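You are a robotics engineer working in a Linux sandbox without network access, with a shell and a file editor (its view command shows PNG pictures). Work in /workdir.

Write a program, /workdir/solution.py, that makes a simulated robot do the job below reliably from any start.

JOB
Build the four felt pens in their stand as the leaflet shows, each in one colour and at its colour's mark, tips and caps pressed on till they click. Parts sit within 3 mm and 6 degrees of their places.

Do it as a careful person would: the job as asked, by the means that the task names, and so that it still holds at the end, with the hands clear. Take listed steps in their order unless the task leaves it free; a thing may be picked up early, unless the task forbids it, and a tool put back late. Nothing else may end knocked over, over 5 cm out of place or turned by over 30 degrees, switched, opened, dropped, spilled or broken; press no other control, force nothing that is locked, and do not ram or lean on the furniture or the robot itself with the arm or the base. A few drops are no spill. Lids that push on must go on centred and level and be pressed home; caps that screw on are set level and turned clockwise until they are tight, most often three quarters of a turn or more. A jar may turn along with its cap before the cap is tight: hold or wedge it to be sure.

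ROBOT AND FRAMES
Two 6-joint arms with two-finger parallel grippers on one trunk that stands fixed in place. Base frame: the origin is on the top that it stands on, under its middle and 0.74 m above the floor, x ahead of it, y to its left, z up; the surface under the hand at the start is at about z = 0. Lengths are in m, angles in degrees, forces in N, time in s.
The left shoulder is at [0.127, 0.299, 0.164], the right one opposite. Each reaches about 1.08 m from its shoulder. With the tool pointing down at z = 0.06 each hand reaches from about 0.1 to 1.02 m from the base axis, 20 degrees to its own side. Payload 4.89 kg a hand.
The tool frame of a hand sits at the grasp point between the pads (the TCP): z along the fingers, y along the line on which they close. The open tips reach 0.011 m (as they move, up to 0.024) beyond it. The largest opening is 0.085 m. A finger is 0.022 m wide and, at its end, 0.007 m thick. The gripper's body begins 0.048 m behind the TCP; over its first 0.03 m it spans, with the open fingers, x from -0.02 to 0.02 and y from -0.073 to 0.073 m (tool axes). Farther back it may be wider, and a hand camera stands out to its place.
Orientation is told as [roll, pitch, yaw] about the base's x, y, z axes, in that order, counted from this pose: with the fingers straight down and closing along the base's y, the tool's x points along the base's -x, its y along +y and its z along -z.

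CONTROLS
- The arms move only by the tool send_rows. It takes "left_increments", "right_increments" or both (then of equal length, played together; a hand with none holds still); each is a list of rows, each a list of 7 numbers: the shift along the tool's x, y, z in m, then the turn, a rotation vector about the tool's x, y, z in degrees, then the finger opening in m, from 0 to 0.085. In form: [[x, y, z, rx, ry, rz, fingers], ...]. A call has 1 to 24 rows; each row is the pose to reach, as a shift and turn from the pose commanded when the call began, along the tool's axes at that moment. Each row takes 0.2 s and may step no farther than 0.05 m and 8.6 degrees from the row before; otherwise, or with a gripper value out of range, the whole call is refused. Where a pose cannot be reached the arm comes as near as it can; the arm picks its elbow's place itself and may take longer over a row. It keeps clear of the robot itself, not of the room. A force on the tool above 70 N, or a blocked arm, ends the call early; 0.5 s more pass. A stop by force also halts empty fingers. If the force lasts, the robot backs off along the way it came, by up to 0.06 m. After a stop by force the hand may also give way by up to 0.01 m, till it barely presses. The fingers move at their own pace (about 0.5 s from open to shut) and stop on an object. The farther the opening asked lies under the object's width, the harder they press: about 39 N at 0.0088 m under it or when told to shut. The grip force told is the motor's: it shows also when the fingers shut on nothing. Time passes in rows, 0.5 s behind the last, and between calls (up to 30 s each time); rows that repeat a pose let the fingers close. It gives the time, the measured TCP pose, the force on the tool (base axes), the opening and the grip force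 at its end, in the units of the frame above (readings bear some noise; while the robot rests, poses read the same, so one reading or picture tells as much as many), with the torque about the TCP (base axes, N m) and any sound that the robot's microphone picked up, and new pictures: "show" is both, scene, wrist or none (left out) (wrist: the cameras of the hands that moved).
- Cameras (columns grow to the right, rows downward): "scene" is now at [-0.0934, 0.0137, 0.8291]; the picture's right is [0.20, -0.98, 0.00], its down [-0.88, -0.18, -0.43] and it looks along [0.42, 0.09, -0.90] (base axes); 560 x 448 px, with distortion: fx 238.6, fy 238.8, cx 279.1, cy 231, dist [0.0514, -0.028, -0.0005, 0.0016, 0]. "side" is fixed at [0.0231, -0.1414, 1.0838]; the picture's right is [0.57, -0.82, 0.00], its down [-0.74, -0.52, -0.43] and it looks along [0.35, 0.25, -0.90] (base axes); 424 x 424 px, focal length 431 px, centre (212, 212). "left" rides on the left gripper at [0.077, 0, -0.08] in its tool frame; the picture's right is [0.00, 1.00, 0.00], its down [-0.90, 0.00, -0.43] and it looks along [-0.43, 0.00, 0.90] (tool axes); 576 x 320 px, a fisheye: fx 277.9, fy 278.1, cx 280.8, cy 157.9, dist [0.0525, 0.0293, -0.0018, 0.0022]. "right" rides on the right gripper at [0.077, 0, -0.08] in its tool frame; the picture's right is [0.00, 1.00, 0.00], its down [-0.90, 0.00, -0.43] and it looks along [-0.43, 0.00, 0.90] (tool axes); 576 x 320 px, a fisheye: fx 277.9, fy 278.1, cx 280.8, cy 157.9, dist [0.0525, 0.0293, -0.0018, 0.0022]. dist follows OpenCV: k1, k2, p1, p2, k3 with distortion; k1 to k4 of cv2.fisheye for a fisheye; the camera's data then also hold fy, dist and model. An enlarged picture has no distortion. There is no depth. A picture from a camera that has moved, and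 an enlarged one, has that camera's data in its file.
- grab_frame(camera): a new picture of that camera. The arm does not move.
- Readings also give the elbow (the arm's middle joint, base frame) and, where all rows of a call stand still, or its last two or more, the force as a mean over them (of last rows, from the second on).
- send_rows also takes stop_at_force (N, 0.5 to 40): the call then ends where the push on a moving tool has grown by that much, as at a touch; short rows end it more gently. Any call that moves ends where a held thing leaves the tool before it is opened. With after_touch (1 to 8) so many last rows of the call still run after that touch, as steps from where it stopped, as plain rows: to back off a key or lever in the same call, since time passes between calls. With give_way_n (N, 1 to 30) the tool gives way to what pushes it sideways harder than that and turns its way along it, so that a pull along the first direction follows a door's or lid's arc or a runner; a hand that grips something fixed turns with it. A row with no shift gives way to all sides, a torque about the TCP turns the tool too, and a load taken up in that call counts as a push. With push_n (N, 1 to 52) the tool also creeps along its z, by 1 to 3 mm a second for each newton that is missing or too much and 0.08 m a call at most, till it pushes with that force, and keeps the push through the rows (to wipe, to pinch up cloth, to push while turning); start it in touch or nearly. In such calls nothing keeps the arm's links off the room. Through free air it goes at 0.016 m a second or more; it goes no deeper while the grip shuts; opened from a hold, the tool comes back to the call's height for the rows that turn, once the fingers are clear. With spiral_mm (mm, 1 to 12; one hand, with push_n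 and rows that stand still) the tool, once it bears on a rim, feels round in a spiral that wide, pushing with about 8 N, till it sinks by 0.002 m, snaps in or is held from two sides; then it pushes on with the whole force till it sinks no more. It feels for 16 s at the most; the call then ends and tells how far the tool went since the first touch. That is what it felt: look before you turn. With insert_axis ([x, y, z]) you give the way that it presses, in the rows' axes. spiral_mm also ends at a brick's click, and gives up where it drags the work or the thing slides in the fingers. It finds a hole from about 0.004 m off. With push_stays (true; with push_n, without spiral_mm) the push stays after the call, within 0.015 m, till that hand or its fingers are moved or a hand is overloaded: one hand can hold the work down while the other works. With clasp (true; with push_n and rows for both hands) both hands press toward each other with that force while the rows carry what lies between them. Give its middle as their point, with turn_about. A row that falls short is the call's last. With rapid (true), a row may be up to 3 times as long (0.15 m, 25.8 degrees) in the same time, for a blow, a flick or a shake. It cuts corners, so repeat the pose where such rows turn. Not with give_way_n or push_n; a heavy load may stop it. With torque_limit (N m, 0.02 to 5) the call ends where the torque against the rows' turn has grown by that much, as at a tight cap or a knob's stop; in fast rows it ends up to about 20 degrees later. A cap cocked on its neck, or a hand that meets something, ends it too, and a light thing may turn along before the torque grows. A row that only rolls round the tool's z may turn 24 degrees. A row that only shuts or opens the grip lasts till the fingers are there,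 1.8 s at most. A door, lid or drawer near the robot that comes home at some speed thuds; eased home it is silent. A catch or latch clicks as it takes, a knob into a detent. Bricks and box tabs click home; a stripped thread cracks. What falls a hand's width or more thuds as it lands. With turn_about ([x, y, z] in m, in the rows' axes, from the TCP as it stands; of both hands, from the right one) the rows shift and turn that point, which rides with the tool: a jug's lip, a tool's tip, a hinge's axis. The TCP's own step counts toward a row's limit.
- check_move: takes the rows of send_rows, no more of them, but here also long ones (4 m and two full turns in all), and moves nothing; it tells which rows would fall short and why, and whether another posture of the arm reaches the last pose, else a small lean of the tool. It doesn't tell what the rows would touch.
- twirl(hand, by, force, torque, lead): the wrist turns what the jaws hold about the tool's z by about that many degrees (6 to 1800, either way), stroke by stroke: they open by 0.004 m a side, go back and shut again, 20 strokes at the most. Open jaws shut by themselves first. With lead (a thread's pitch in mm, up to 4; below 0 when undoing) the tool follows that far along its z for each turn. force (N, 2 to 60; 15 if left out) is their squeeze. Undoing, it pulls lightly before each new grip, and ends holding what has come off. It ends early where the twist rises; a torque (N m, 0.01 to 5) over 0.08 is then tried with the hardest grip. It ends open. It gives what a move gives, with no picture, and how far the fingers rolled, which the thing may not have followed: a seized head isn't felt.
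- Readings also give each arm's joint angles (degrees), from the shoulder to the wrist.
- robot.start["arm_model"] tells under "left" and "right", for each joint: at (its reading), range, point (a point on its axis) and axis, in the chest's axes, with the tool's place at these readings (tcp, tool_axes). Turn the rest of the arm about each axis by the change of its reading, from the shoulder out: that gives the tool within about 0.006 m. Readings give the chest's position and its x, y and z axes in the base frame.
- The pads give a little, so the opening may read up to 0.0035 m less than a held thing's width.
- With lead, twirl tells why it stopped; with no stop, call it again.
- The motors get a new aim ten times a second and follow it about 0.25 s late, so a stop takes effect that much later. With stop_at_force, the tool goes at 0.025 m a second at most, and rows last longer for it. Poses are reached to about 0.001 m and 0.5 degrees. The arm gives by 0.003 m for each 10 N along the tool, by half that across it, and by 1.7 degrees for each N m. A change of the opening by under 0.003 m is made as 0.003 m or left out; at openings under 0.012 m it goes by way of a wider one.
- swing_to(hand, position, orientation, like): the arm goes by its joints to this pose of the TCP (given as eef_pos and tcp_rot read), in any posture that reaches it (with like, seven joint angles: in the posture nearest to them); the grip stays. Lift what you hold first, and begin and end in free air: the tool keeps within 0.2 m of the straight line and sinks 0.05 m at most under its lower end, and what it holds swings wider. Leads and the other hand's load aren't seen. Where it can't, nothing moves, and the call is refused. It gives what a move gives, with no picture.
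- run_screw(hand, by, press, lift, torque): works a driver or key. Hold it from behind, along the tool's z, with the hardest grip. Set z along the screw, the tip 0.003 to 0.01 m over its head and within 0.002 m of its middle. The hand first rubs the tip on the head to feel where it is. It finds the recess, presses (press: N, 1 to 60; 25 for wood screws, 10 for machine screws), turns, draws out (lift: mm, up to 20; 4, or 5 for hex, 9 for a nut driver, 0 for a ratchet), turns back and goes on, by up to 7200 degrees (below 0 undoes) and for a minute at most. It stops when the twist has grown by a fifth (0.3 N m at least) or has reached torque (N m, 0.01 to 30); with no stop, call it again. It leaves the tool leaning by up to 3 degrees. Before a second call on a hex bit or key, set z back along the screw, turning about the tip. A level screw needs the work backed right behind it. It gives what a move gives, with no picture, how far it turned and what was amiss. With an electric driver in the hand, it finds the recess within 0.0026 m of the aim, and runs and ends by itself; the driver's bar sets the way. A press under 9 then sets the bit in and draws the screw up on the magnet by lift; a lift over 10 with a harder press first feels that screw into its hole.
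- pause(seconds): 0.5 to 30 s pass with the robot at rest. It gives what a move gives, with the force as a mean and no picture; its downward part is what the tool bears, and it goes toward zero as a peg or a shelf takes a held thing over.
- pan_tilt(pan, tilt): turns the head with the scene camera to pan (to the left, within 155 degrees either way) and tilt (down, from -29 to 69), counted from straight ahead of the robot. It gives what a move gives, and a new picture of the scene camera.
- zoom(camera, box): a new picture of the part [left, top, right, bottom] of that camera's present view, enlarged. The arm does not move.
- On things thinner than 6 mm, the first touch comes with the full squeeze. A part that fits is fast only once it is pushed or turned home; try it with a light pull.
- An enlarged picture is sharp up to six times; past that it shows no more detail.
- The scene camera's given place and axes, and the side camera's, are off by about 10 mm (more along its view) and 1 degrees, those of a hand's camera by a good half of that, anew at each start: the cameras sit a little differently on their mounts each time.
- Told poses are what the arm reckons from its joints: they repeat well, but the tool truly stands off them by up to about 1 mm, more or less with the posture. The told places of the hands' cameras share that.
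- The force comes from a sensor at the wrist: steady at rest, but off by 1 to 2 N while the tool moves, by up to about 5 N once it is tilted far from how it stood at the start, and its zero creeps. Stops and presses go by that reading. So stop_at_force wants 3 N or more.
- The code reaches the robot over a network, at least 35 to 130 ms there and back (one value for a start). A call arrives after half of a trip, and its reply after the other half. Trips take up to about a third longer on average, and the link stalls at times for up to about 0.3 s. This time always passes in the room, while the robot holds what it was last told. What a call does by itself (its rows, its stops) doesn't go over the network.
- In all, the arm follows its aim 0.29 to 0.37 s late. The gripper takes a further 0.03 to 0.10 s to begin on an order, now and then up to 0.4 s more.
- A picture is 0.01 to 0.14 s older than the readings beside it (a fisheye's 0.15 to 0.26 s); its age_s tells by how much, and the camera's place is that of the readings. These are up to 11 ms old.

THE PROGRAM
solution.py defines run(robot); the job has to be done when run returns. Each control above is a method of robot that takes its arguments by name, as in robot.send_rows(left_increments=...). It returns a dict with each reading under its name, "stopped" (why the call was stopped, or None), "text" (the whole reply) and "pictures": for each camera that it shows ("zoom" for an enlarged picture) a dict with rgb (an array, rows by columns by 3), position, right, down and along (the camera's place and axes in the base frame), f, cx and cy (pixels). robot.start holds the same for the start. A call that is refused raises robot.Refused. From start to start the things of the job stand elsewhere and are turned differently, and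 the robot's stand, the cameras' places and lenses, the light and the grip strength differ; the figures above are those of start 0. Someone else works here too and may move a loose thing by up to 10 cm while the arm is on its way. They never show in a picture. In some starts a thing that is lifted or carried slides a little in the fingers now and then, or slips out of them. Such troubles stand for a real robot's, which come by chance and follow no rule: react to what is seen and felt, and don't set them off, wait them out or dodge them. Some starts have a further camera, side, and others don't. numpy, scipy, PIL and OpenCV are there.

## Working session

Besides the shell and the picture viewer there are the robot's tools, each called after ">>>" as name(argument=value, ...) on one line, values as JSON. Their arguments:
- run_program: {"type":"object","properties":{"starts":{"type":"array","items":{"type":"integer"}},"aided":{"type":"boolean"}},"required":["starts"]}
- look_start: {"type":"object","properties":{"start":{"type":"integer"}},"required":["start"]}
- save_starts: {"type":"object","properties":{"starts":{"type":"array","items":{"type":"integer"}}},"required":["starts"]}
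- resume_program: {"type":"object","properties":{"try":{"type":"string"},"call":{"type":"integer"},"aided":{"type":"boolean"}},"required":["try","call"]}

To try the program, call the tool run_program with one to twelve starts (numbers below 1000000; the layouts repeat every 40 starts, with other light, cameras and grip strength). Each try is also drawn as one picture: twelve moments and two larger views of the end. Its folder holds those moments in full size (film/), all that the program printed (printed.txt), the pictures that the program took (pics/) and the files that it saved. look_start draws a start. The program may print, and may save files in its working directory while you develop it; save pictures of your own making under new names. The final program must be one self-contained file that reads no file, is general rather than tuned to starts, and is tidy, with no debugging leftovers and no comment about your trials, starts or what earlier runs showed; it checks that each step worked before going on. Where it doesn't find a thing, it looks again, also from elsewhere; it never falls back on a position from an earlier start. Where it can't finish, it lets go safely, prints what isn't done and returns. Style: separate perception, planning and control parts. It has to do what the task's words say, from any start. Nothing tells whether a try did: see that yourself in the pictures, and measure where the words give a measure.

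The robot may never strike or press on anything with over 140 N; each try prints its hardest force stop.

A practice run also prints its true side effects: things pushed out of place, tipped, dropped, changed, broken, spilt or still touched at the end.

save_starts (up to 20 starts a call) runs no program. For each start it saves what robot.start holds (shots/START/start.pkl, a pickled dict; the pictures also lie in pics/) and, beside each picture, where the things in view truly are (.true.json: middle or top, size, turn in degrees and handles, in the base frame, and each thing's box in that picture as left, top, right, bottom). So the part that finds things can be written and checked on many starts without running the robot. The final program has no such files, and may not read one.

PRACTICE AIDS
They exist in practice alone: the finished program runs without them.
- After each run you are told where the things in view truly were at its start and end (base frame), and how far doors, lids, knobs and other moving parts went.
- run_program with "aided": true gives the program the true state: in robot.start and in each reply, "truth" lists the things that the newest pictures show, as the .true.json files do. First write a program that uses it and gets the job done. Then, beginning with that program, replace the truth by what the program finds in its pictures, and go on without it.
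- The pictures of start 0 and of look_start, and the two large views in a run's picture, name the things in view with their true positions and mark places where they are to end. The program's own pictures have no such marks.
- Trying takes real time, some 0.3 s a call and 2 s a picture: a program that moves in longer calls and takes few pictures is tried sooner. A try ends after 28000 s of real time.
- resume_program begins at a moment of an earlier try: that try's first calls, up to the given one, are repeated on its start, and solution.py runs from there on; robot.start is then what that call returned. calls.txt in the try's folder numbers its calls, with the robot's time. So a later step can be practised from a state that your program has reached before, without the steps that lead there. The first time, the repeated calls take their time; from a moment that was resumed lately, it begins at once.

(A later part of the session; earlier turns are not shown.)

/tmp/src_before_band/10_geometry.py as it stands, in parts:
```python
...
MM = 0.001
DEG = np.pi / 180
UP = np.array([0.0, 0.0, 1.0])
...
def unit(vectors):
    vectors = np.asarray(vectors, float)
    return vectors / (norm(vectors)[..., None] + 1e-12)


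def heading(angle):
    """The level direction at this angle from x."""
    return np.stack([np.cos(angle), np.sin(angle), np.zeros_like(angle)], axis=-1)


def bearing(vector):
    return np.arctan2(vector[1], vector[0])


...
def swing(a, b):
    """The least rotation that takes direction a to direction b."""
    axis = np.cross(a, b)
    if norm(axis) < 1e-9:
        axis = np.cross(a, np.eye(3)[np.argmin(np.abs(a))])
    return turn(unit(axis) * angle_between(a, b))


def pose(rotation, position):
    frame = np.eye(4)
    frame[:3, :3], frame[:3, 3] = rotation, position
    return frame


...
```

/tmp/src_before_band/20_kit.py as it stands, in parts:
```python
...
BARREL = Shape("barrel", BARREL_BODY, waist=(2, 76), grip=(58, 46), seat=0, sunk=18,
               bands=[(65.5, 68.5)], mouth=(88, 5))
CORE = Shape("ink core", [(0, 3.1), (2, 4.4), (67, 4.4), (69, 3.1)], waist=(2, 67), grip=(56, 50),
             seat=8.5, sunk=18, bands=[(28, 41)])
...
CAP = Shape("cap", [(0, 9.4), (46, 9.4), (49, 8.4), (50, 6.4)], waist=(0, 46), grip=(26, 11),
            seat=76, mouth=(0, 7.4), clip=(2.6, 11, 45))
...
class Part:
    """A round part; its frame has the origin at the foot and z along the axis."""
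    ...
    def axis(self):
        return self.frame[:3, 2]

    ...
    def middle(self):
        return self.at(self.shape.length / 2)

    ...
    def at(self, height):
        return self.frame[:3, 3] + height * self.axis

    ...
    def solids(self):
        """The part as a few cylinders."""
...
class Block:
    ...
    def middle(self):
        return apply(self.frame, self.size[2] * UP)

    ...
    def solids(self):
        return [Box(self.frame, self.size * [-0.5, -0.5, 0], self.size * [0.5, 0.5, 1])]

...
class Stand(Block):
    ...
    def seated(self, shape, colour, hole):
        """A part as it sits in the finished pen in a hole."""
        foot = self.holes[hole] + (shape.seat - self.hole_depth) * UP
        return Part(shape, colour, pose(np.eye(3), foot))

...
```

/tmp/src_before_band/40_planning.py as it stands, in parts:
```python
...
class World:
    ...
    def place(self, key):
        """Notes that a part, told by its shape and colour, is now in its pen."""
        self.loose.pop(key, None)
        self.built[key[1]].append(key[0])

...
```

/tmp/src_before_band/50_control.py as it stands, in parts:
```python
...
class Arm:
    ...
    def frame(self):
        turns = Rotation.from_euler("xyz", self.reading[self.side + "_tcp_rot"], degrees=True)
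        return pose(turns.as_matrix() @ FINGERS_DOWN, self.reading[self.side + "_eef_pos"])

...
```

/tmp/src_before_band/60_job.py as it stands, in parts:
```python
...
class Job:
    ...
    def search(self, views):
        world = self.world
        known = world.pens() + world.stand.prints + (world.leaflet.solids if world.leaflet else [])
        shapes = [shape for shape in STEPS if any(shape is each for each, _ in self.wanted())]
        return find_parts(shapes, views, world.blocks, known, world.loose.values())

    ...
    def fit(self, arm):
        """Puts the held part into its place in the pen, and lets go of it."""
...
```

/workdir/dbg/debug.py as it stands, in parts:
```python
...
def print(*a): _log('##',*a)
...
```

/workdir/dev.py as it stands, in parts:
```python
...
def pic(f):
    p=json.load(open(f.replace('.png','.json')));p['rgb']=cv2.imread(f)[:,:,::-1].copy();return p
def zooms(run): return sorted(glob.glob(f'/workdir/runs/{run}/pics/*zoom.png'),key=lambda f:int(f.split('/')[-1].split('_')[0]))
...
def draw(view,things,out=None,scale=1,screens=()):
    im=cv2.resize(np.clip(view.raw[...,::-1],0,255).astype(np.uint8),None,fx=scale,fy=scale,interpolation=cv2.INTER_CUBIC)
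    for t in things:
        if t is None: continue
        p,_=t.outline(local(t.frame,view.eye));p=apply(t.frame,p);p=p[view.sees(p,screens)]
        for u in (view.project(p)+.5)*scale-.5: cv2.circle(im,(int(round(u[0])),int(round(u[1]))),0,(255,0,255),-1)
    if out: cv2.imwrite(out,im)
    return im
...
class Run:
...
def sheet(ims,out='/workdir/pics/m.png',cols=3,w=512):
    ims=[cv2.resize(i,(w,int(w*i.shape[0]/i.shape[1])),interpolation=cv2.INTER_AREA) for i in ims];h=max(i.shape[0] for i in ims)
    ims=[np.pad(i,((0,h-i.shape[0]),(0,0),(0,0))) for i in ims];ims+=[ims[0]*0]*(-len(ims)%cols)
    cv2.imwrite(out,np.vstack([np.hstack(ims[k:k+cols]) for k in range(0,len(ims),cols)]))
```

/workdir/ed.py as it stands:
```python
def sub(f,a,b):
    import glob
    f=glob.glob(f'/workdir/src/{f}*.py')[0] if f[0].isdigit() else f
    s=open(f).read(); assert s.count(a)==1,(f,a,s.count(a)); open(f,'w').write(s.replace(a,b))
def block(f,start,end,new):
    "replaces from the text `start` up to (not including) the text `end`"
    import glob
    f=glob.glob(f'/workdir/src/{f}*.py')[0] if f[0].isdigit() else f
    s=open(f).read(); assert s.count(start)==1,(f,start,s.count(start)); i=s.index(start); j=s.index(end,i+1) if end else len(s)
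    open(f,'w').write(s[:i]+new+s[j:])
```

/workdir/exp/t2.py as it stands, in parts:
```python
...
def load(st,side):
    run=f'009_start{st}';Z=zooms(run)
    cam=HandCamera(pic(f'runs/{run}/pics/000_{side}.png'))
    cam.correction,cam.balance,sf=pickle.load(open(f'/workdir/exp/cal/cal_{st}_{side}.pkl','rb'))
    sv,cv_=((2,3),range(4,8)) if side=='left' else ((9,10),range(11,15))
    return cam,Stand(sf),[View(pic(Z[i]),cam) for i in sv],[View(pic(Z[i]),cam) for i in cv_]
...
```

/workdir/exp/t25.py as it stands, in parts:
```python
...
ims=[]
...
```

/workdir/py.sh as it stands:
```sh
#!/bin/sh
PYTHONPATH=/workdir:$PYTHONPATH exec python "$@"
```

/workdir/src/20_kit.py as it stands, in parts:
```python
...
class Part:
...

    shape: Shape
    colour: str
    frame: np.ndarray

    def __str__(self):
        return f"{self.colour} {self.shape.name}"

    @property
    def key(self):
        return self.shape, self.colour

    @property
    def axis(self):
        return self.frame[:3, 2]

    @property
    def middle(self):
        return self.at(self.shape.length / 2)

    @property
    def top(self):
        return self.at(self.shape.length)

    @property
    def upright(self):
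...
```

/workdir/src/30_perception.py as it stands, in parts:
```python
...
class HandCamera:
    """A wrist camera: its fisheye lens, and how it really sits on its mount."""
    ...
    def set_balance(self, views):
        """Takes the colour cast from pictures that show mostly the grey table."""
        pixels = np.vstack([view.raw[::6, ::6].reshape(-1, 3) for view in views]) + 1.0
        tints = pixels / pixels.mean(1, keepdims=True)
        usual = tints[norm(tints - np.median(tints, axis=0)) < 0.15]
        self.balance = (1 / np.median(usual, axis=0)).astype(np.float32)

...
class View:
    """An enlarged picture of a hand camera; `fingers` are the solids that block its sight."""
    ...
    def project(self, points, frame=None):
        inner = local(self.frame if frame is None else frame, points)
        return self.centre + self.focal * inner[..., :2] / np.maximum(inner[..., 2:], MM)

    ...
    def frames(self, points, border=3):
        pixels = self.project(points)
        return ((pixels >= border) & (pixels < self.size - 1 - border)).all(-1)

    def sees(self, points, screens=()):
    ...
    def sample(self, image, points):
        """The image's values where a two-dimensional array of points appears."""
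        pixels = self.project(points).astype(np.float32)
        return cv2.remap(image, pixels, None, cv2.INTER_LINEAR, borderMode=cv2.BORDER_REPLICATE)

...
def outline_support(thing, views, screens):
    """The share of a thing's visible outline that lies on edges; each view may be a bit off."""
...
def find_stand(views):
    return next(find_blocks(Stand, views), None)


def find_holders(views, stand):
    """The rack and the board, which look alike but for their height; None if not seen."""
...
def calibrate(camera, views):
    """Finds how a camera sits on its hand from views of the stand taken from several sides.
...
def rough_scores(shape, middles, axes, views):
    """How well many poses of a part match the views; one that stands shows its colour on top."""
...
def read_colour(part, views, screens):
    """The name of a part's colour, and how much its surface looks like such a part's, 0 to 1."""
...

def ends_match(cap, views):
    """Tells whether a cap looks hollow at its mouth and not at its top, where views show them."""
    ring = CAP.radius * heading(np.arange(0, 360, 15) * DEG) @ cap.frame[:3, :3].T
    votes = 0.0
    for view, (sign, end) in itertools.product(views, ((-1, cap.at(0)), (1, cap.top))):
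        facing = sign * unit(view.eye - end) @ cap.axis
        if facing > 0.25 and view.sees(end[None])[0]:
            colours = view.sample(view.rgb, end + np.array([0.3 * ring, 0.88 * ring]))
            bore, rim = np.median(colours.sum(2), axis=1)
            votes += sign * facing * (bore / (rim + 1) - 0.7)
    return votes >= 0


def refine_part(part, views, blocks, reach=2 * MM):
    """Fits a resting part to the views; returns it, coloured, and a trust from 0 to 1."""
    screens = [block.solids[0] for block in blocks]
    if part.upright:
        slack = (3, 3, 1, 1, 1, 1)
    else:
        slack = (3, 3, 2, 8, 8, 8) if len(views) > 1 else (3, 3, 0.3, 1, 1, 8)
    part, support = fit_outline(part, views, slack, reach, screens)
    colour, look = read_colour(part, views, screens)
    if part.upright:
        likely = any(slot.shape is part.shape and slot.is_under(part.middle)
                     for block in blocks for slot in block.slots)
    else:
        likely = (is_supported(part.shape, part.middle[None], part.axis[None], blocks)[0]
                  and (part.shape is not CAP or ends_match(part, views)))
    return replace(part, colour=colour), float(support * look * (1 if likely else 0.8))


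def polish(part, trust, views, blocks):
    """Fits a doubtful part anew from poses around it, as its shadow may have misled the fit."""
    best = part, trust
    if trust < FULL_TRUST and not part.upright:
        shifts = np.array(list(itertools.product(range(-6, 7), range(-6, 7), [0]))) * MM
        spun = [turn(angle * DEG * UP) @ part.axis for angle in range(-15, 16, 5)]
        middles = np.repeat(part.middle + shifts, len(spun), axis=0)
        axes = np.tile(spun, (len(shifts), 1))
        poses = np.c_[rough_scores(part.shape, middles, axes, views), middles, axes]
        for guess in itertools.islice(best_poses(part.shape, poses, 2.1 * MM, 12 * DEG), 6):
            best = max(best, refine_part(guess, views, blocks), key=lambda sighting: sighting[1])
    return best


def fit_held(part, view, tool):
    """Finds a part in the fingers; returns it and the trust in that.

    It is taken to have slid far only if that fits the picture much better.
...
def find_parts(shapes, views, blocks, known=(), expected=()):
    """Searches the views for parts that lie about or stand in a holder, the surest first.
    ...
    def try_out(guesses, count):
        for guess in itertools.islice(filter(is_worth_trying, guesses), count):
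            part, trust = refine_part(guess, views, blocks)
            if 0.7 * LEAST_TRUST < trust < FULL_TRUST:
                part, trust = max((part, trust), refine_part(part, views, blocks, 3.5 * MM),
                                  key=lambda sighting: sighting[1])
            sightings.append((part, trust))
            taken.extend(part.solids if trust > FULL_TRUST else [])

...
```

View /workdir/pics/m.png

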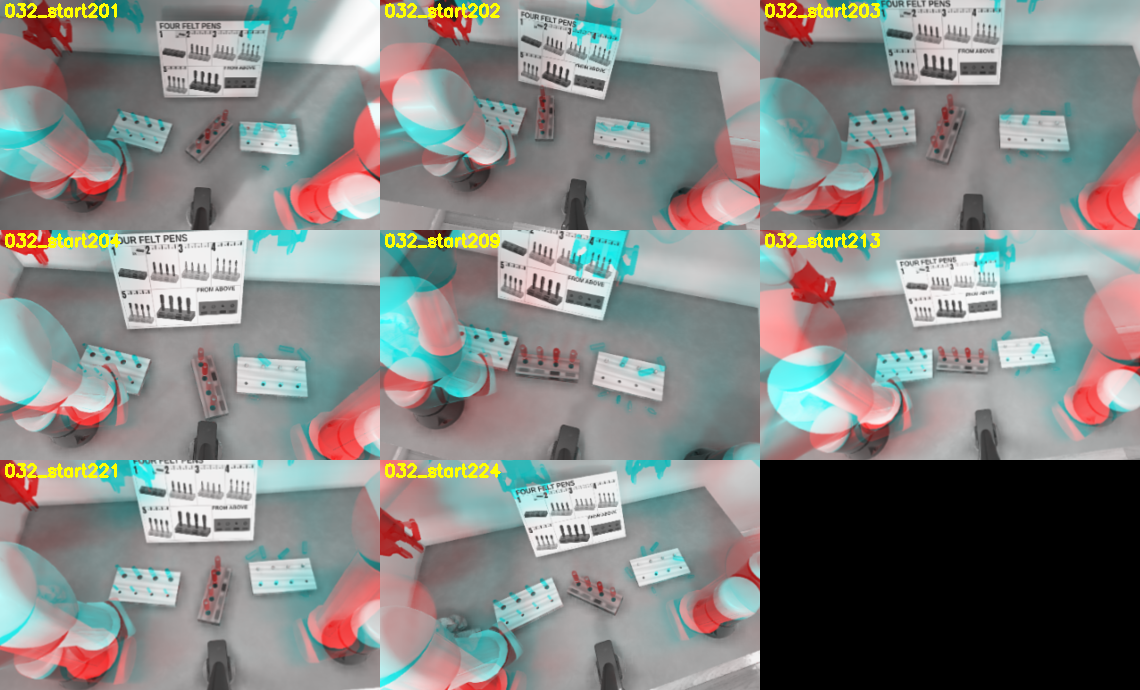

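View /workdir/runs/032_start204/film.png

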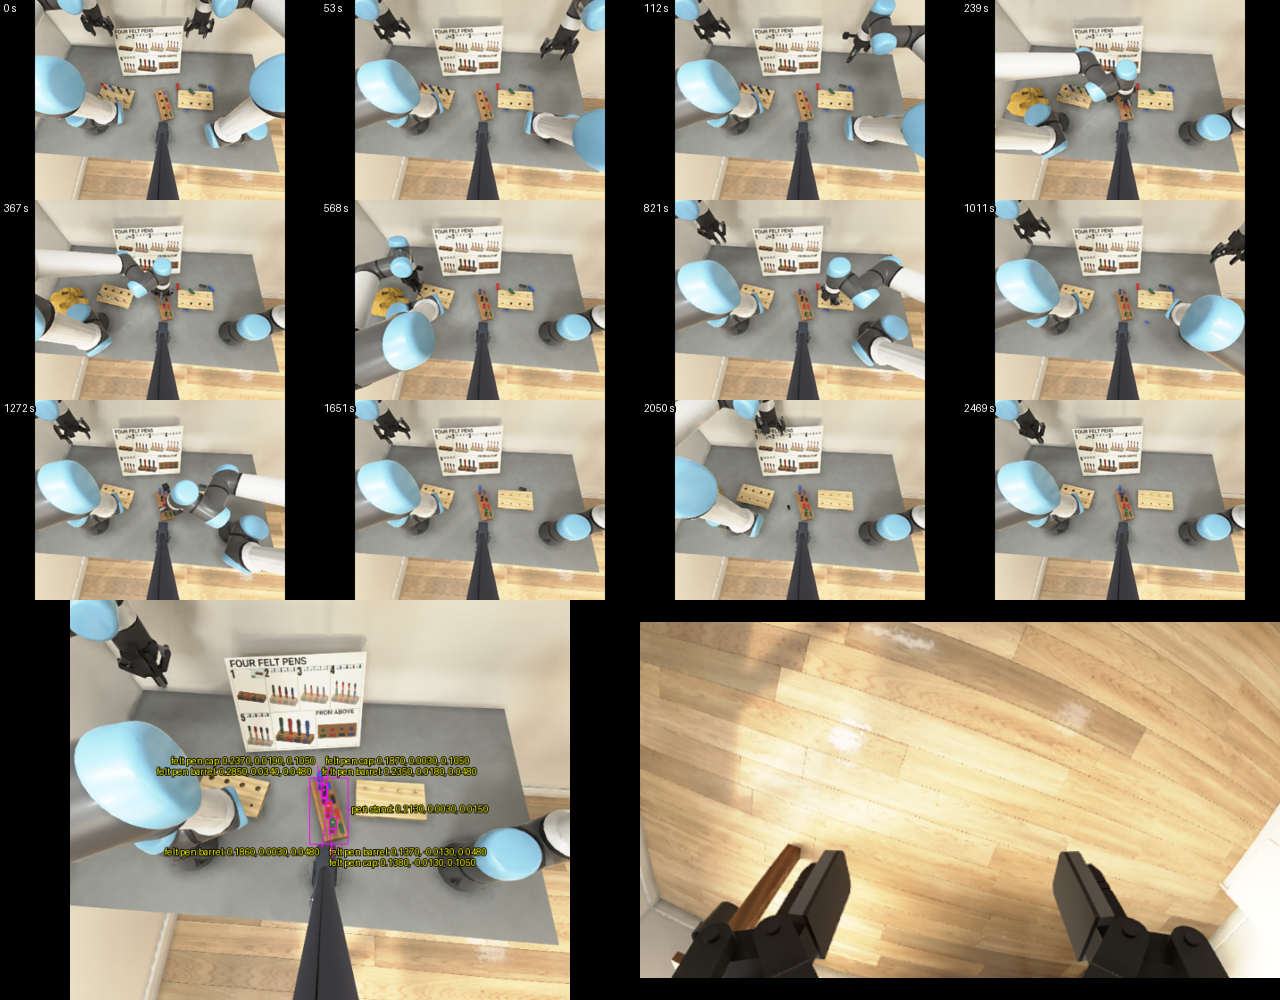

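```bash
cd /workdir && grep zoom runs/032_start204/calls.txt | awk '{printf "%d:%s(%d) ", NR-1, $2, $1}' | fold -w 200 | tail -n 12; ls runs/032_start204/film; cat runs/032_start204/pics/011_zoom.json
```

```text
667) 88:1102.3(671) 89:1106.1(675) 90:1109.2(679) 91:1113.2(683) 92:1161.3(690) 93:1165.7(694) 94:1174.6(699) 95:1194.0(711) 96:1216.4(728) 97:1221.0(732) 98:1234.9(738) 99:1255.4(750) 100:1273.2(760)
 101:1295.5(772) 102:1301.3(776) 103:1323.0(794) 104:1327.8(798) 105:1333.1(802) 106:1342.5(807) 107:1361.7(819) 108:1377.3(828) 109:1402.1(841) 110:1417.3(852) 111:1423.0(856) 112:1449.1(878) 113:145
6.5(883) 114:1463.0(888) 115:1473.5(893) 116:1493.4(905) 117:1509.5(914) 118:1529.8(926) 119:1544.3(937) 120:1549.5(941) 121:1576.0(963) 122:1583.9(968) 123:1588.6(972) 124:1600.8(978) 125:1624.7(994)
 126:1628.6(998) 127:1632.5(1002) 128:1636.5(1006) 129:1655.7(1014) 130:1659.2(1018) 131:1663.1(1022) 132:1667.0(1026) 133:1694.6(1034) 134:1701.6(1039) 135:1714.0(1045) 136:1732.7(1057) 137:1740.1(10
63) 138:1747.8(1069) 139:1755.7(1075) 140:1763.6(1081) 141:1771.4(1087) 142:1779.2(1093) 143:1786.9(1099) 144:1794.7(1105) 145:1802.3(1111) 146:1810.0(1117) 147:1862.3(1138) 148:1873.9(1146) 149:1877.
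4(1150) 150:1881.3(1154) 151:1885.3(1158) 152:1901.3(1165) 153:1905.2(1169) 154:1909.1(1173) 155:1913.1(1177) 156:1928.7(1182) 157:1932.6(1186) 158:1936.6(1190) 159:1940.5(1194) 160:1944.2(1198) 161:1
948.1(1202) 162:1952.0(1206) 163:1956.4(1210) 164:1960.1(1214) 165:1963.8(1218) 166:1967.8(1222) 167:1971.7(1226) 168:1987.6(1233) 169:1991.1(1237) 170:1995.1(1241) 171:1999.0(1245) 172:2002.5(1249) 1
73:2006.5(1253) 174:2010.4(1257) 175:2013.9(1261) 176:2017.4(1265) 177:2021.2(1269) 178:2024.3(1273) 179:2028.2(1277) 180:2055.0(1281) 181:2066.6(1289) 182:2070.2(1293) 183:2074.1(1297) 184:2078.0(130
1) 185:2093.7(1308) 186:2097.6(1312) 187:2101.5(1316) 188:2105.4(1320) 189:2120.0(1324) 190:2123.9(1328) 191:2127.9(1332) 192:2131.8(1336) 193:2135.5(1340) 194:2139.4(1344) 195:2143.4(1348) 196:2147.7
(1352) 197:2151.2(1356) 198:2154.9(1360) 199:2158.9(1364) 200:2162.8(1368) 201:2179.4(1375) 202:2182.9(1379) 203:2186.9(1383) 204:2190.8(1387) 205:2194.3(1391) 206:2198.2(1395) 207:2202.2(1399) 208:22
05.7(1403) 209:2209.2(1407) 210:2212.7(1411) 211:2215.9(1415) 212:2245.7(1421) 213:2249.2(1425) 214:2253.1(1429) 215:2257.0(1433) 216:2272.6(1440) 217:2276.6(1444) 218:2280.5(1448) 219:2284.4(1452) 22
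0:2318.3(1461) 221:2356.8(1481) 222:2362.1(1485) 223:2371.0(1490) 224:2390.6(1502) 225:2406.1(1511) 226:2430.6(1524) 227:2439.8(1529) 228:2463.0(1548) 00_0s.png
01_53s.png
02_112s.png
03_239s.png
04_367s.png
05_568s.png
06_821s.png
07_1011s.png
08_1272s.png
09_1651s.png
10_2050s.png
11_2469s.png
{"position": [0.372, 0.434, 0.3791], "right": [-0.4716, 0.8819, 0.0018], "down": [0.7949, 0.4242, 0.4337], "along": [0.3816, 0.206, -0.9011], "f": 435.7, "cx": 208.7, "cy": 241.4, "age_s": 0.22}
```

```bash
cd /workdir && cat > exp/h15.py <<'E'
from dev import *
Z=zooms('032_start204');ims=[]
for z in (124,133,134,135,136,147,180,220,221,222,223,224):
    im=cv2.imread(Z[z]);cv2.putText(im,str(z),(5,30),0,1,(0,255,255),2);ims.append(im)
sheet(ims,cols=4,w=340)
E
./py.sh exp/h15.py
```

```text
(no output)
```

View /workdir/pics/m.png

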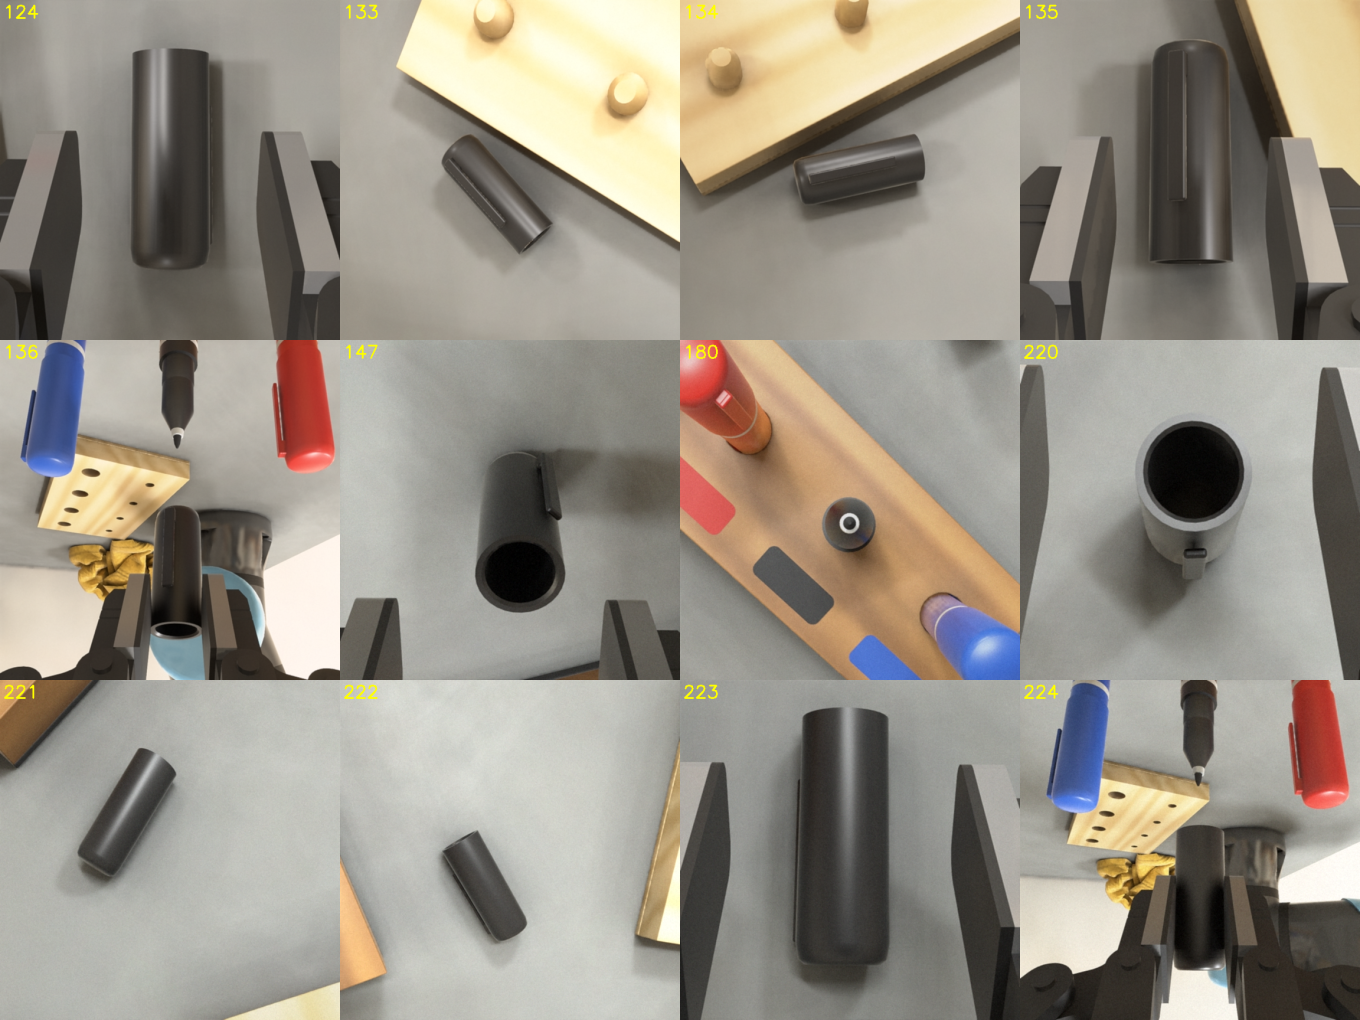

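```bash
cd /workdir && cat >> dev.py <<'E'
class Clean:
    "views of a clean run; calibration is redone from its pictures"
    def __init__(s,name):
        s.files=zooms(name);f=f'/tmp/clean_{name}.pkl'
        s.cams={k:HandCamera(pic(f'/workdir/runs/{name}/pics/000_{k}.png')) for k in('left','right')}
        try:
            for k,(b,c) in pickle.load(open(f,'rb')).items(): s.cams[k].balance,s.cams[k].correction=b,c
        except FileNotFoundError:
            for k,a,b in (('left',1,16),('right',5,9)):
                s.cams[k].set_balance([s.view(i,k) for i in range(a,a+4)]);assert calibrate(s.cams[k],[s.view(i,k) for i in range(b,b+7)])
            pickle.dump({k:(c.balance,c.correction) for k,c in s.cams.items()},open(f,'wb'))
    def view(s,i,side): return View(pic(s.files[i]),s.cams[side])
    def blocks(s):
        V=[s.view(i,'left' if i<5 else 'right') for i in range(1,9)];st=find_stand(V);return [st,*find_holders(V,st)]
E
cat > exp/h16.py <<'E'
from dev import *
R=Clean('032_start204');B=R.blocks();scr=[b.solids[0] for b in B]
flip=lambda p:replace(p,frame=pose(p.frame[:3,:3]*[1,-1,-1],p.top))
def votes(cap,views):
    ring = CAP.radius * heading(np.arange(0, 360, 15) * DEG) @ cap.frame[:3, :3].T;o=[]
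    for view, (sign, end) in itertools.product(views, ((-1, cap.at(0)), (1, cap.top))):
        facing = sign * unit(view.eye - end) @ cap.axis
        if facing>0:
            colours = view.sample(view.rgb, end + np.array([0.3 * ring, 0.88 * ring]));bore, rim = np.median(colours.sum(2), axis=1);o.append(f'{sign} f{facing:.2f} {bore:.0f}/{rim:.0f}')
    return o
def show(tag,p,W):
    for q in (p,flip(p)):
        r,t=refine_part(q,W,B);print(tag,r,r.middle*1e3,round(bearing(r.axis)/DEG),round(t,2),'sup',round(outline_support(r,W,scr),2),ends_match(r,W),votes(r,W))
W=[R.view(z,'right') for z in range(125,129)];S0=find_parts([CAP],W,B,B[0].prints);print([(str(p),round(t,2)) for p,t in S0])
p=next(p for p,t in S0 if p.colour=='black');show('survey',p,W)
W=[R.view(z,'right') for z in (133,134)];show('close',p,W)
for E in ([],[p],[flip(p)]): print([(str(q),round(bearing(q.axis)/DEG),round(t,2)) for q,t in find_parts([CAP],W,B,B[0].prints,E)])
show('confirm',refine_part(p,W,B)[0],[R.view(135,'right')])
E
timeout 500 ./py.sh exp/h16.py
```

```text
[('black cap', 0.74), ('black cap', 0.59), ('red cap', 0.56), ('black cap', 0.49), ('black cap', 0.47)]
survey black cap [ 353.1 -260.3    9. ] 76 0.74 sup 0.74 True ['-1 f0.42 124/187', '-1 f0.07 238/234', '1 f0.20 145/303', '1 f0.51 410/430']
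survey black cap [ 353.  -261.4    8.6] -106 0.59 sup 0.74 False ['1 f0.45 125/187', '1 f0.11 300/298', '-1 f0.15 115/206', '-1 f0.47 414/430']
close black cap [ 352.5 -260.7    8.6] 74 0.49 sup 0.49 True ['1 f0.08 292/324', '-1 f0.07 188/193']
close black cap [ 352.1 -261.6    9. ] -106 0.8 sup 0.8 True ['-1 f0.07 132/233', '1 f0.08 280/220']
[('black cap', 74, 0.5)]
[('black cap', 74, 0.5)]
[('black cap', -106, 0.8)]
confirm black cap [ 352.8 -261.5    8.6] 74 0.53 sup 0.53 True ['1 f0.05 111/185']
confirm black cap [ 353.  -261.9    8.8] -106 0.87 sup 0.87 True ['-1 f0.06 89/174']
```

```bash
cd /workdir && python - <<'E'
from ed import *
sub('20','''    @property
    def alike(self):
        """The ways round in which it can be taken; both ends of an ink core are the same."""
        reverse = replace(self, frame=pose(self.frame[:3, :3] * [1, -1, -1], self.top))
        return [self, reverse] if self.shape is CORE else [self]
''','''    @property
    def reverse(self):
        """The part end for end in the same place."""
        return replace(self, frame=pose(self.frame[:3, :3] * [1, -1, -1], self.top))

    @property
    def alike(self):
        """The ways round in which it can be taken; both ends of an ink core are the same."""
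        return [self, self.reverse] if self.shape is CORE else [self]
''')
sub('30','def ends_match(cap, views):','def ends_match(cap, views, screens):')
sub('30','view.sees(end[None])[0]:','view.sees(end[None], screens)[0]:')
sub('30','ends_match(part, views))','ends_match(part, views, screens))')
sub('30','''    """Fits a doubtful part anew from poses around it, as its shadow may have misled the fit."""
''','''    """Fits a doubtful part anew from poses around it, as its shadow may have misled the fit.

    A cap is also tried end for end, as it looks much the same that way.
    """
''')
sub('30','''key=lambda sighting: sighting[1])
    return best


def fit_held''','''key=lambda sighting: sighting[1])
    if part.shape is CAP and not part.upright:
        best = surest(best, refine_part(best[0].reverse, views, blocks))
    return best


def fit_held''')
sub('30','''            best = max(best, refine_part(guess, views, blocks), key=lambda sighting: sighting[1])
''','''            best = surest(best, refine_part(guess, views, blocks))
''')
sub('30','''                part, trust = max((part, trust), refine_part(part, views, blocks, 3.5 * MM),
                                  key=lambda sighting: sighting[1])
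''','''                part, trust = surest((part, trust), refine_part(part, views, blocks, 3.5 * MM))
''')
sub('30','''def polish(part''','''def surest(*sightings):
    return max(sightings, key=lambda sighting: sighting[1])


def polish(part''')
sub('exp/h16.py','ends_match(r,W)','ends_match(r,W,scr)')
E
cat > exp/h17.py <<'E'
from dev import *
R=Clean('032_start204');B=R.blocks();scr=[b.solids[0] for b in B];st=B[0]
pens=[s for h in range(4) for sh in (BARREL,CAP) for s in st.seated(sh,'',h).solids];ims=[];P=None
for zs in (range(212,216),range(216,220),range(148,152),range(181,185),range(168,180)):
    for side in ('left',):
        W=[R.view(z,side) for z in zs];r=find_parts([CAP],W,B,st.prints+pens);print(zs,W[0].eye,[(str(q),q.middle*1e3,round(np.arcsin(q.axis[2])/DEG),round(t,2)) for q,t in r],flush=True)
        P=P or next((q for q,t in r if q.upright and q.colour=='black'),None)
        if P:
            for g in (P,P.reverse):
                q,t=refine_part(g,W,B);print('   ',round(g.axis[2]),q,round(t,2),'sup',round(outline_support(q,W,scr),2),read_colour(q,W,scr),100*rough_scores(CAP,q.middle[None],q.axis[None],W))
            for v in W[:4]:
                if v.frames(P.middle[None])[0]: ims.append(cv2.getRectSubPix(draw(v,[P],scale=3,screens=scr),(240,240),tuple(map(float,3*v.project(P.middle[None])[0]))))
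sheet(ims,cols=6,w=220)
E
(timeout 500 ./py.sh exp/h16.py > /tmp/a.txt 2>&1 & timeout 500 ./py.sh exp/h17.py > /tmp/b.txt 2>&1; wait); cat /tmp/a.txt /tmp/b.txt
```

```text
[('black cap', 0.74), ('black cap', 0.59), ('red cap', 0.56), ('black cap', 0.49), ('black cap', 0.47)]
survey black cap [ 353.1 -260.3    9. ] 76 0.74 sup 0.74 True ['-1 f0.42 124/187', '-1 f0.07 238/234', '1 f0.20 145/303', '1 f0.51 410/430']
survey black cap [ 353.  -261.4    8.6] -106 0.59 sup 0.74 False ['1 f0.45 125/187', '1 f0.11 300/298', '-1 f0.15 115/206', '-1 f0.47 414/430']
close black cap [ 352.5 -260.7    8.6] 74 0.49 sup 0.49 True ['1 f0.08 292/324', '-1 f0.07 188/193']
close black cap [ 352.1 -261.6    9. ] -106 0.8 sup 0.8 True ['-1 f0.07 132/233', '1 f0.08 280/220']
[('black cap', -106, 0.8)]
[('black cap', -106, 0.8)]
[('black cap', -106, 0.8)]
confirm black cap [ 352.8 -261.5    8.6] 74 0.53 sup 0.53 True ['1 f0.05 111/185']
confirm black cap [ 353.  -261.9    8.8] -106 0.87 sup 0.87 True ['-1 f0.06 89/174']
range(212, 216) [0.3 0.4 0.4] [('black cap', array([477.2, 122.5,   7. ]), -1, 0.53), ('black cap', array([182.7,  99.6,  24.9]), -89, 0.47)]
    -1 black cap 0.47 sup 0.59 ('black', np.float64(1.0)) [70.6]
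    1 black cap 0.39 sup 0.48 ('black', np.float64(1.0)) [78.5]
range(216, 220) [ 0.3 -0.5  0.4] [('black cap', array([471.2, 126.8,   9.7]), -2, 0.63), ('green cap', array([489.1, 217.6,   9.1]), -3, 0.55), ('black cap', array([179.7, 103.2,  25. ]), 89, 0.48)]
    -1 black cap 0.42 sup 0.52 ('black', np.float64(1.0)) [71.4]
    1 black cap 0.18 sup 0.23 ('black', np.float64(1.0)) [41.1]
range(148, 152) [0.3 0.4 0.4] [('black cap', array([477.5, 122.5,   7.6]), -1, 0.51)]
    -1 black cap 0.47 sup 0.59 ('black', np.float64(1.0)) [71.1]
    1 black cap 0.42 sup 0.52 ('black', np.float64(1.0)) [77.8]
range(181, 185) [0.3 0.4 0.4] [('black cap', array([ 519.4, -170.4,    9.7]), -1, 0.55), ('black cap', array([475.8, 111.3,   9.6]), -1, 0.51)]
    -1 black cap 0.47 sup 0.58 ('black', np.float64(1.0)) [68.6]
    1 black cap 0.42 sup 0.52 ('black', np.float64(1.0)) [76.]
range(168, 180) [0.3 0.4 0.4] [('red cap', array([643.9, 158.4,   9.1]), 2, 0.53), ('black cap', array([183.7,  99.9,  25.3]), 88, 0.51), ('black cap', array([642.5, 121.1,   9.3]), 6, 0.49), ('black cap', array([475.5, 110.2,  10. ]), 5, 0.47)]
    -1 black cap 0.56 sup 0.7 ('black', np.float64(1.0)) [71.7]
    1 black cap 0.46 sup 0.57 ('black', np.float64(1.0)) [83.4]
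```

View /workdir/pics/m.png

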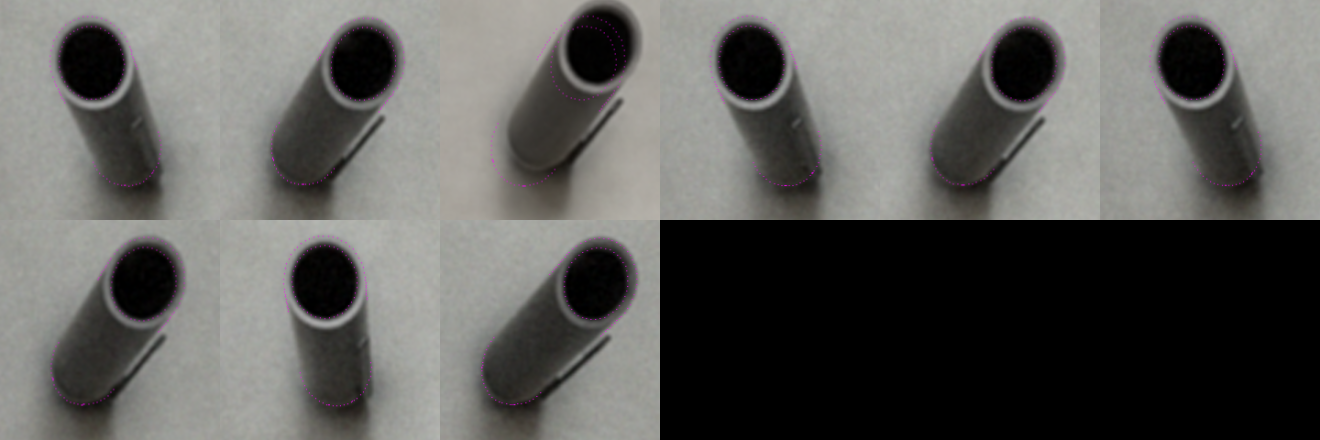

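```bash
cd /workdir && cat dbg/debug.py | head -90; grep -n -i 'cap' runs/031_start186/log.txt | cut -c1-220 | sed -n 1,25p
```

```text
# ---- DEBUG (not part of the final program)
import pickle as _pk, traceback as _tb, time as _time, builtins as _bi
_LOG=[];_REC=[];_T=[0.0];_NZ=[0];_JOB=[None]
def _f(v,k=1e3,n=1): return '['+' '.join(f'{x*k:.{n}f}' for x in np.ravel(v))+']'
def _log(*a): _LOG.append(f'{_T[0]:.0f}s c{len(_REC)} z{_NZ[0]-1} '+' '.join(map(str,a)))
def print(*a): _log('##',*a)
def _p(p): return f'{p} {_f(p.middle)} yaw {bearing(p.axis)/DEG:.0f} pitch {np.arcsin(np.clip(p.axis[2],-1,1))/DEG:.1f}'
class _Robot:
    def __init__(s,r): s.r=r;s.start=r.start;s.Refused=r.Refused
    def __getattr__(s,name):
        def f(**kw):
            try: rep=getattr(s.r,name)(**kw)
            except s.Refused as e:
                _REC.append((name,kw,str(e)));_log('REFUSED',name,e);raise
            _REC.append((name,kw,{**rep,'pictures':{k:{a:b for a,b in v.items() if a!='rgb'} for k,v in rep['pictures'].items()}}))
            _T[0]=rep.get('t',_T[0]);_NZ[0]+=name=='zoom'
            if name=='check_move' and 'short' in rep['text']: _log('  check:',rep['text'][:150])
            if rep['stopped']: _log('  stop:',rep['stopped'][:110])
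            if 'out of reach' in rep['text']: _log('  OUT OF REACH')
            if 'leant' in rep['text'] or 'struck' in rep['text']: _log('## LEANT',[l for l in rep['text'].split('\n') if 'leant' in l or 'struck' in l])
            if 'heard' in rep: _log('  heard:',rep['heard'])
            return rep
        return f
def _wrap(owner,name,after=None,before=None):
    get=(lambda n:owner[n]) if isinstance(owner,dict) else (lambda n:getattr(owner,n))
    try: old=get(name)
    except (KeyError,AttributeError): return
    def new(*a,**k):
        if before: before(*a,**k)
        r=old(*a,**k)
        if after: after(r,*a,**k)
        return r
    owner.__setitem__(name,new) if isinstance(owner,dict) else setattr(owner,name,new)
_G=globals();_LAST={}
_wrap(_G,'fit_outline',lambda r,t,*a,**k:_LAST.__setitem__(type(t).__name__,(r[1],r[0].middle-t.middle,r[0])))
_wrap(_G,'refine_part',lambda r,t,v,*a,**k:_LAST.__setitem__('refine',r))
_wrap(_G,'calibrate',lambda r,c,v:_log('calib',len(v),r and _f(r.middle),_f(c.correction[:3,3]),_f(turn_vector(c.correction[:3,:3]),1/DEG,2)))
_wrap(_G,'find_parts',lambda r,*a,**k:_log('  seen',' '.join(f'{p.colour[:3]}-{p.shape.name[:3]}:{t:.2f}' for p,t in r)))
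_wrap(_G,'fit_held',lambda r,p,v,t:_log('  held',f'{r[1]:.2f}','foot',_f((r[0].at(0)-p.at(0))@t[:3,:3]),'tilt',_f(np.cross(p.axis,r[0].axis)@t[:3,:3],1/DEG)))
_wrap(_G,'find_clip',lambda r,c,v:_log('  clip',r and round(wrap(r-bearing(_JOB[0].world.stand.frame[:3,0]))/DEG,1),_p(c),f"{_LAST['refine'][1]:.2f}"))
def _stock(r,j,s):
    w=j.world;_log('stock',*[f'{type(b).__name__} {_f(b.frame[:3,3])} {bearing(b.frame[:3,0])/DEG:.1f}' for b in (*w.blocks,w.leaflet) if b],'missing',[f'{c} {s.name}' for s,c in j.wanted() if (s,c) not in w.loose])
_wrap(Job,'take_stock',_stock)
_wrap(Job,'inspect',lambda r,j,p:_log('inspect',_p(r),'moved',_f(r.middle-p.middle)))
_wrap(Job,'confirm',lambda r,j,a,p:_log('  confirm',a.side,p,_f(r),f"{_LAST['refine'][1]:.2f}",'tilt',round(np.arccos(min(1,-a.aim[2,2]))/DEG),'open',_f(a.opening)))
_wrap(Job,'pick',lambda r,j,a,p,g:_log('pick',r,a.side,p,'w',_f(a.width),a.load and _f(a.load.at(0))+_f(a.load.axis,1,2)))
_wrap(Job,'lay_down',lambda r,j,a:_log('laid',_f(a.aim[:3,3])))
_wrap(Job,'roll',lambda r,j,a,p:_log('roll',r,p))
_wrap(Job,'find_seat',lambda r,j,v,s,c,*a:_log('  seat',_f(r.at(0)),'stand',f"{_LAST['Stand'][0]:.2f}",_f(_LAST['Stand'][1]),*(() if s is BARREL else ('pen',f"{_LAST['Part'][0]:.2f}",_f(_LAST['Part'][1])))))
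_wrap(Job,'insert',lambda r,j,a,h,s:_log('insert',r,s,'off',_f((a.frame-h)[:3,3]),'F',_f(a.force,1)))
def _press(r,a,floor,un,*_):
    R=[x[2] for x in _REC[_LAST['n']:] if x[0]=='send_rows']
    _log('  press',a.clicks,f'zero {un:.1f}',' '.join(f"{(x[a.side+'_eef_pos'][2]-floor)*1e3:.1f}/{x[a.side+'_force'][2]:.0f}" for x in R))
_wrap(Arm,'press',_press,lambda *a:_LAST.__setitem__('n',len(_REC)))
_wrap(Arm,'sound_out',lambda r,a,f,F:_log('  gap',_f(r),'F',_f(a.force,1),'stand',f"{_LAST['Stand'][0]:.2f}",_f(_LAST['Stand'][1])))
_wrap(Job,'secure',lambda r,j,s,c:_log('DONE',c,s.name,sum(a.clicks for a in j.arms)))
_wrap(_G,'find_walls',lambda r,v:_log('walls',_f(r)))
_wrap(Job,'twist',lambda r,j,c,k,a:_log('  twist',r,j.arm.side,round(a/DEG)))
_wrap(Job,'recover',None,lambda j,*a:_log('  last fits',{k:round(v[0],2) for k,v in _LAST.items() if k not in('n','refine')},'refine' in _LAST and _p(_LAST['refine'][0])+f" {_LAST['refine'][1]:.2f}"))
_wrap(Job,'__init__',lambda r,j,rb:_JOB.__setitem__(0,j))
_run=run
def run(robot):
    t0=_time.process_time()
    try: _run(_Robot(robot))
    except Exception: _log('## CRASH',_tb.format_exc()[-700:])
    if type(robot).__name__!='Replay':
        open('log.txt','w').write('\n'.join(_LOG)+'\n');_pk.dump((robot.start,_REC),open('rec.pkl','wb'))
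        L=[l.replace('## ','').replace('Looking again, since ','') for l in _LOG if '##' in l]
        _bi.print(L[-1],f'({len(L)-1} setbacks, cpu {_time.process_time()-t0:.0f})')
4:159s c106 z22   seen blu-tip:0.90 gre-cap:0.89 bla-tip:0.88 red-cap:0.86 bla-ink:0.84 gre-ink:0.83 blu-ink:0.82 red-bar:0.82 blu-bar:0.79 gre-bar:0.78 red-ink:0.77 bla-bar:0.71 bla-tip:0.48
5:159s c106 z22   seen red-tip:0.90 blu-tip:0.84 gre-cap:0.84 bla-tip:0.84 red-cap:0.82 gre-tip:0.82 blu-cap:0.79 bla-cap:0.73
100:700s c453 z61   seen blu-cap:0.85 gre-cap:0.84 bla-tip:0.84 blu-tip:0.82 bla-cap:0.81 red-cap:0.77 gre-tip:0.73
101:700s c453 z61   seen blu-tip:0.92 red-cap:0.89 bla-tip:0.89 gre-cap:0.87 red-cap:0.62
103:740s c466 z63   seen gre-tip:0.90 bla-cap:0.87 blu-cap:0.86
117:834s c531 z75   seen blu-cap:0.84 bla-tip:0.83 gre-cap:0.83 blu-tip:0.79 gre-tip:0.76 red-cap:0.76 bla-cap:0.75 bla-tip:0.46
118:834s c531 z75   seen red-cap:0.94 gre-cap:0.89 bla-tip:0.89 blu-tip:0.85
145:1071s c670 z86   seen gre-tip:0.92 blu-cap:0.88 bla-cap:0.82
155:1102s c691 z89   seen gre-tip:0.91 blu-cap:0.80 bla-cap:0.75
173:1191s c757 z95   seen red-cap:0.85
174:1191s c757 z95 inspect red cap [354.0 -102.6 25.0] yaw -49 pitch 0.4 moved [-0.1 -0.3 0.4]
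175:1202s c763 z96   confirm right red cap [-0.6 -0.0 -0.0] 0.98 tilt 44 open [26.8]
177:1215s c771 z96 pick True right red cap w [21.3] [7.1 0.3 31.3][-0.71 0.00 -0.71]
180:1230s c779 z97 insert True red cap off [-0.1 -0.4 1.6] F [3.6 -2.0 3.7]
181:1238s c785 z98   clip 162.6 red cap [311.0 132.4 104.2] yaw -41 pitch 90.0 0.76
183:1261s c797 z99   clip 12.7 red cap [310.5 131.6 104.4] yaw 175 pitch 90.0 0.79
185:1274s c808 z100   clip 0.7 red cap [310.5 131.5 104.0] yaw 161 pitch 90.0 0.79
190:1303s c833 z102   clip 0.7 red cap [310.9 132.1 103.5] yaw -130 pitch 90.0 0.79
191:1303s c833 z102 DONE red cap 1
192:1314s c841 z104   seen gre-cap:0.71
193:1314s c841 z104 inspect green cap [333.5 -160.7 25.7] yaw -164 pitch 0.9 moved [-0.2 -0.4 0.8]
194:1314s c841 z104 pick False right green cap w [85.2] None
195:1343s c850 z105   confirm left green cap [-0.4 0.4 -0.0] 0.92 tilt 44 open [29.7]
196:1353s c857 z105 pick True left green cap w [21.3] [19.3 -0.7 44.5][-0.71 0.00 -0.71]
199:1370s c865 z106 insert True green cap off [0.5 0.5 1.0] F [1.0 -0.4 1.4]
```

```bash
cd /workdir && cat > exp/h18.py <<'E'
"right way round against reversed, for all recorded lying caps: h18.py RUNNO..."
from dev import *
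import os
rows=[]
for no in sys.argv[1:]:
  for d in sorted(glob.glob(f'/workdir/runs/{no}_*')):
    run=os.path.basename(d);R=Run(run);V=[R.view(i) for i in range(R.o,R.o+8)];st=find_stand(V);B=[b for b in (st,*find_holders(V,st)) if b];last={}
    for l in open(d+'/log.txt'):
        m=re.search(r'z(\d+) inspect (\w+) cap \[(.*?)\] yaw (\S+) pitch (\S+)',l)
        if m:
            z=int(m[1]);mid=np.array(m[3].split(),float)*MM;y,p=float(m[4])*DEG,float(m[5])*DEG;ax=np.cos(p)*heading(y)+np.sin(p)*UP
            P=Part(CAP,m[2],pose(swing(UP,ax),mid-ax*.025))
            if P.upright: last[m[2]]=(P,(1,0));continue
            W=[R.view(z-1),R.view(z)];last[m[2]]=(P,[refine_part(q,W,B)[1] for q in (P,P.reverse)])
        m=re.search(r'z(\d+)   confirm \w+ (\w+) cap',l)
        if m and m[2] in last:
            P,c=last[m[2]];W=[R.view(int(m[1]))];rows.append((run,int(m[1]),m[2],P.upright,*c,*[refine_part(q,W,B)[1] for q in (P,P.reverse)]))
f=lambda r:' '.join(f'{x:.2f}' if isinstance(x,float) else str(x) for x in r)
print(len(rows),'picks; least margins close:');[print(' ',f(r)) for r in sorted(rows,key=lambda r:r[4]-r[5])[:6]]
print('confirm:');[print(' ',f(r)) for r in sorted(rows,key=lambda r:r[6]-r[7])[:6]]
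print('lowest confirm',sorted(round(r[6],2) for r in rows)[:8])
E
(timeout 560 ./py.sh exp/h18.py 031 029 > /tmp/a.txt 2>&1 & timeout 560 ./py.sh exp/h18.py 030 027 > /tmp/b.txt 2>&1; wait); cat /tmp/a.txt /tmp/b.txt
```

```text
91 picks; least margins close:
  031_start189 115 black False 0.58 0.85 0.72 0.98
  029_start90 115 black False 0.55 0.62 0.54 0.96
  029_start108 93 green False 0.70 0.62 0.97 0.57
  029_start103 107 black False 0.72 0.62 0.97 0.52
  031_start186 105 green False 0.70 0.59 0.93 0.46
  031_start186 125 black False 0.76 0.62 0.99 0.67
confirm:
  029_start90 115 black False 0.55 0.62 0.54 0.96
  031_start189 115 black False 0.58 0.85 0.72 0.98
  029_start105 98 black False 0.83 0.56 0.90 0.77
  029_start105 71 red False 0.88 0.56 0.86 0.68
  031_start178 68 green False 0.77 0.52 0.97 0.71
  031_start186 113 blue False 0.83 0.51 0.97 0.70
lowest confirm [0.54, 0.72, 0.86, 0.86, 0.86, 0.87, 0.9, 0.91]
85 picks; least margins close:
  027_start81 102 black False 0.78 0.65 0.99 0.46
  027_start81 61 red False 0.68 0.56 0.96 0.71
  027_start89 97 black False 0.74 0.60 0.93 0.50
  027_start81 80 green False 0.61 0.45 0.97 0.47
  030_start128 76 green False 0.74 0.56 0.98 0.53
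  027_start81 124 green False 0.76 0.58 0.96 0.45
confirm:
  027_start89 94 black False 0.73 0.52 0.73 0.56
  030_start128 65 red False 0.89 0.57 0.93 0.72
  027_start96 84 blue False 0.79 0.49 0.90 0.69
  027_start91 77 red False 0.78 0.53 0.83 0.61
  027_start81 91 blue False 0.90 0.56 0.84 0.62
  027_start91 105 blue False 0.84 0.53 0.94 0.70
lowest confirm [0.73, 0.81, 0.83, 0.84, 0.86, 0.88, 0.9, 0.91]
```

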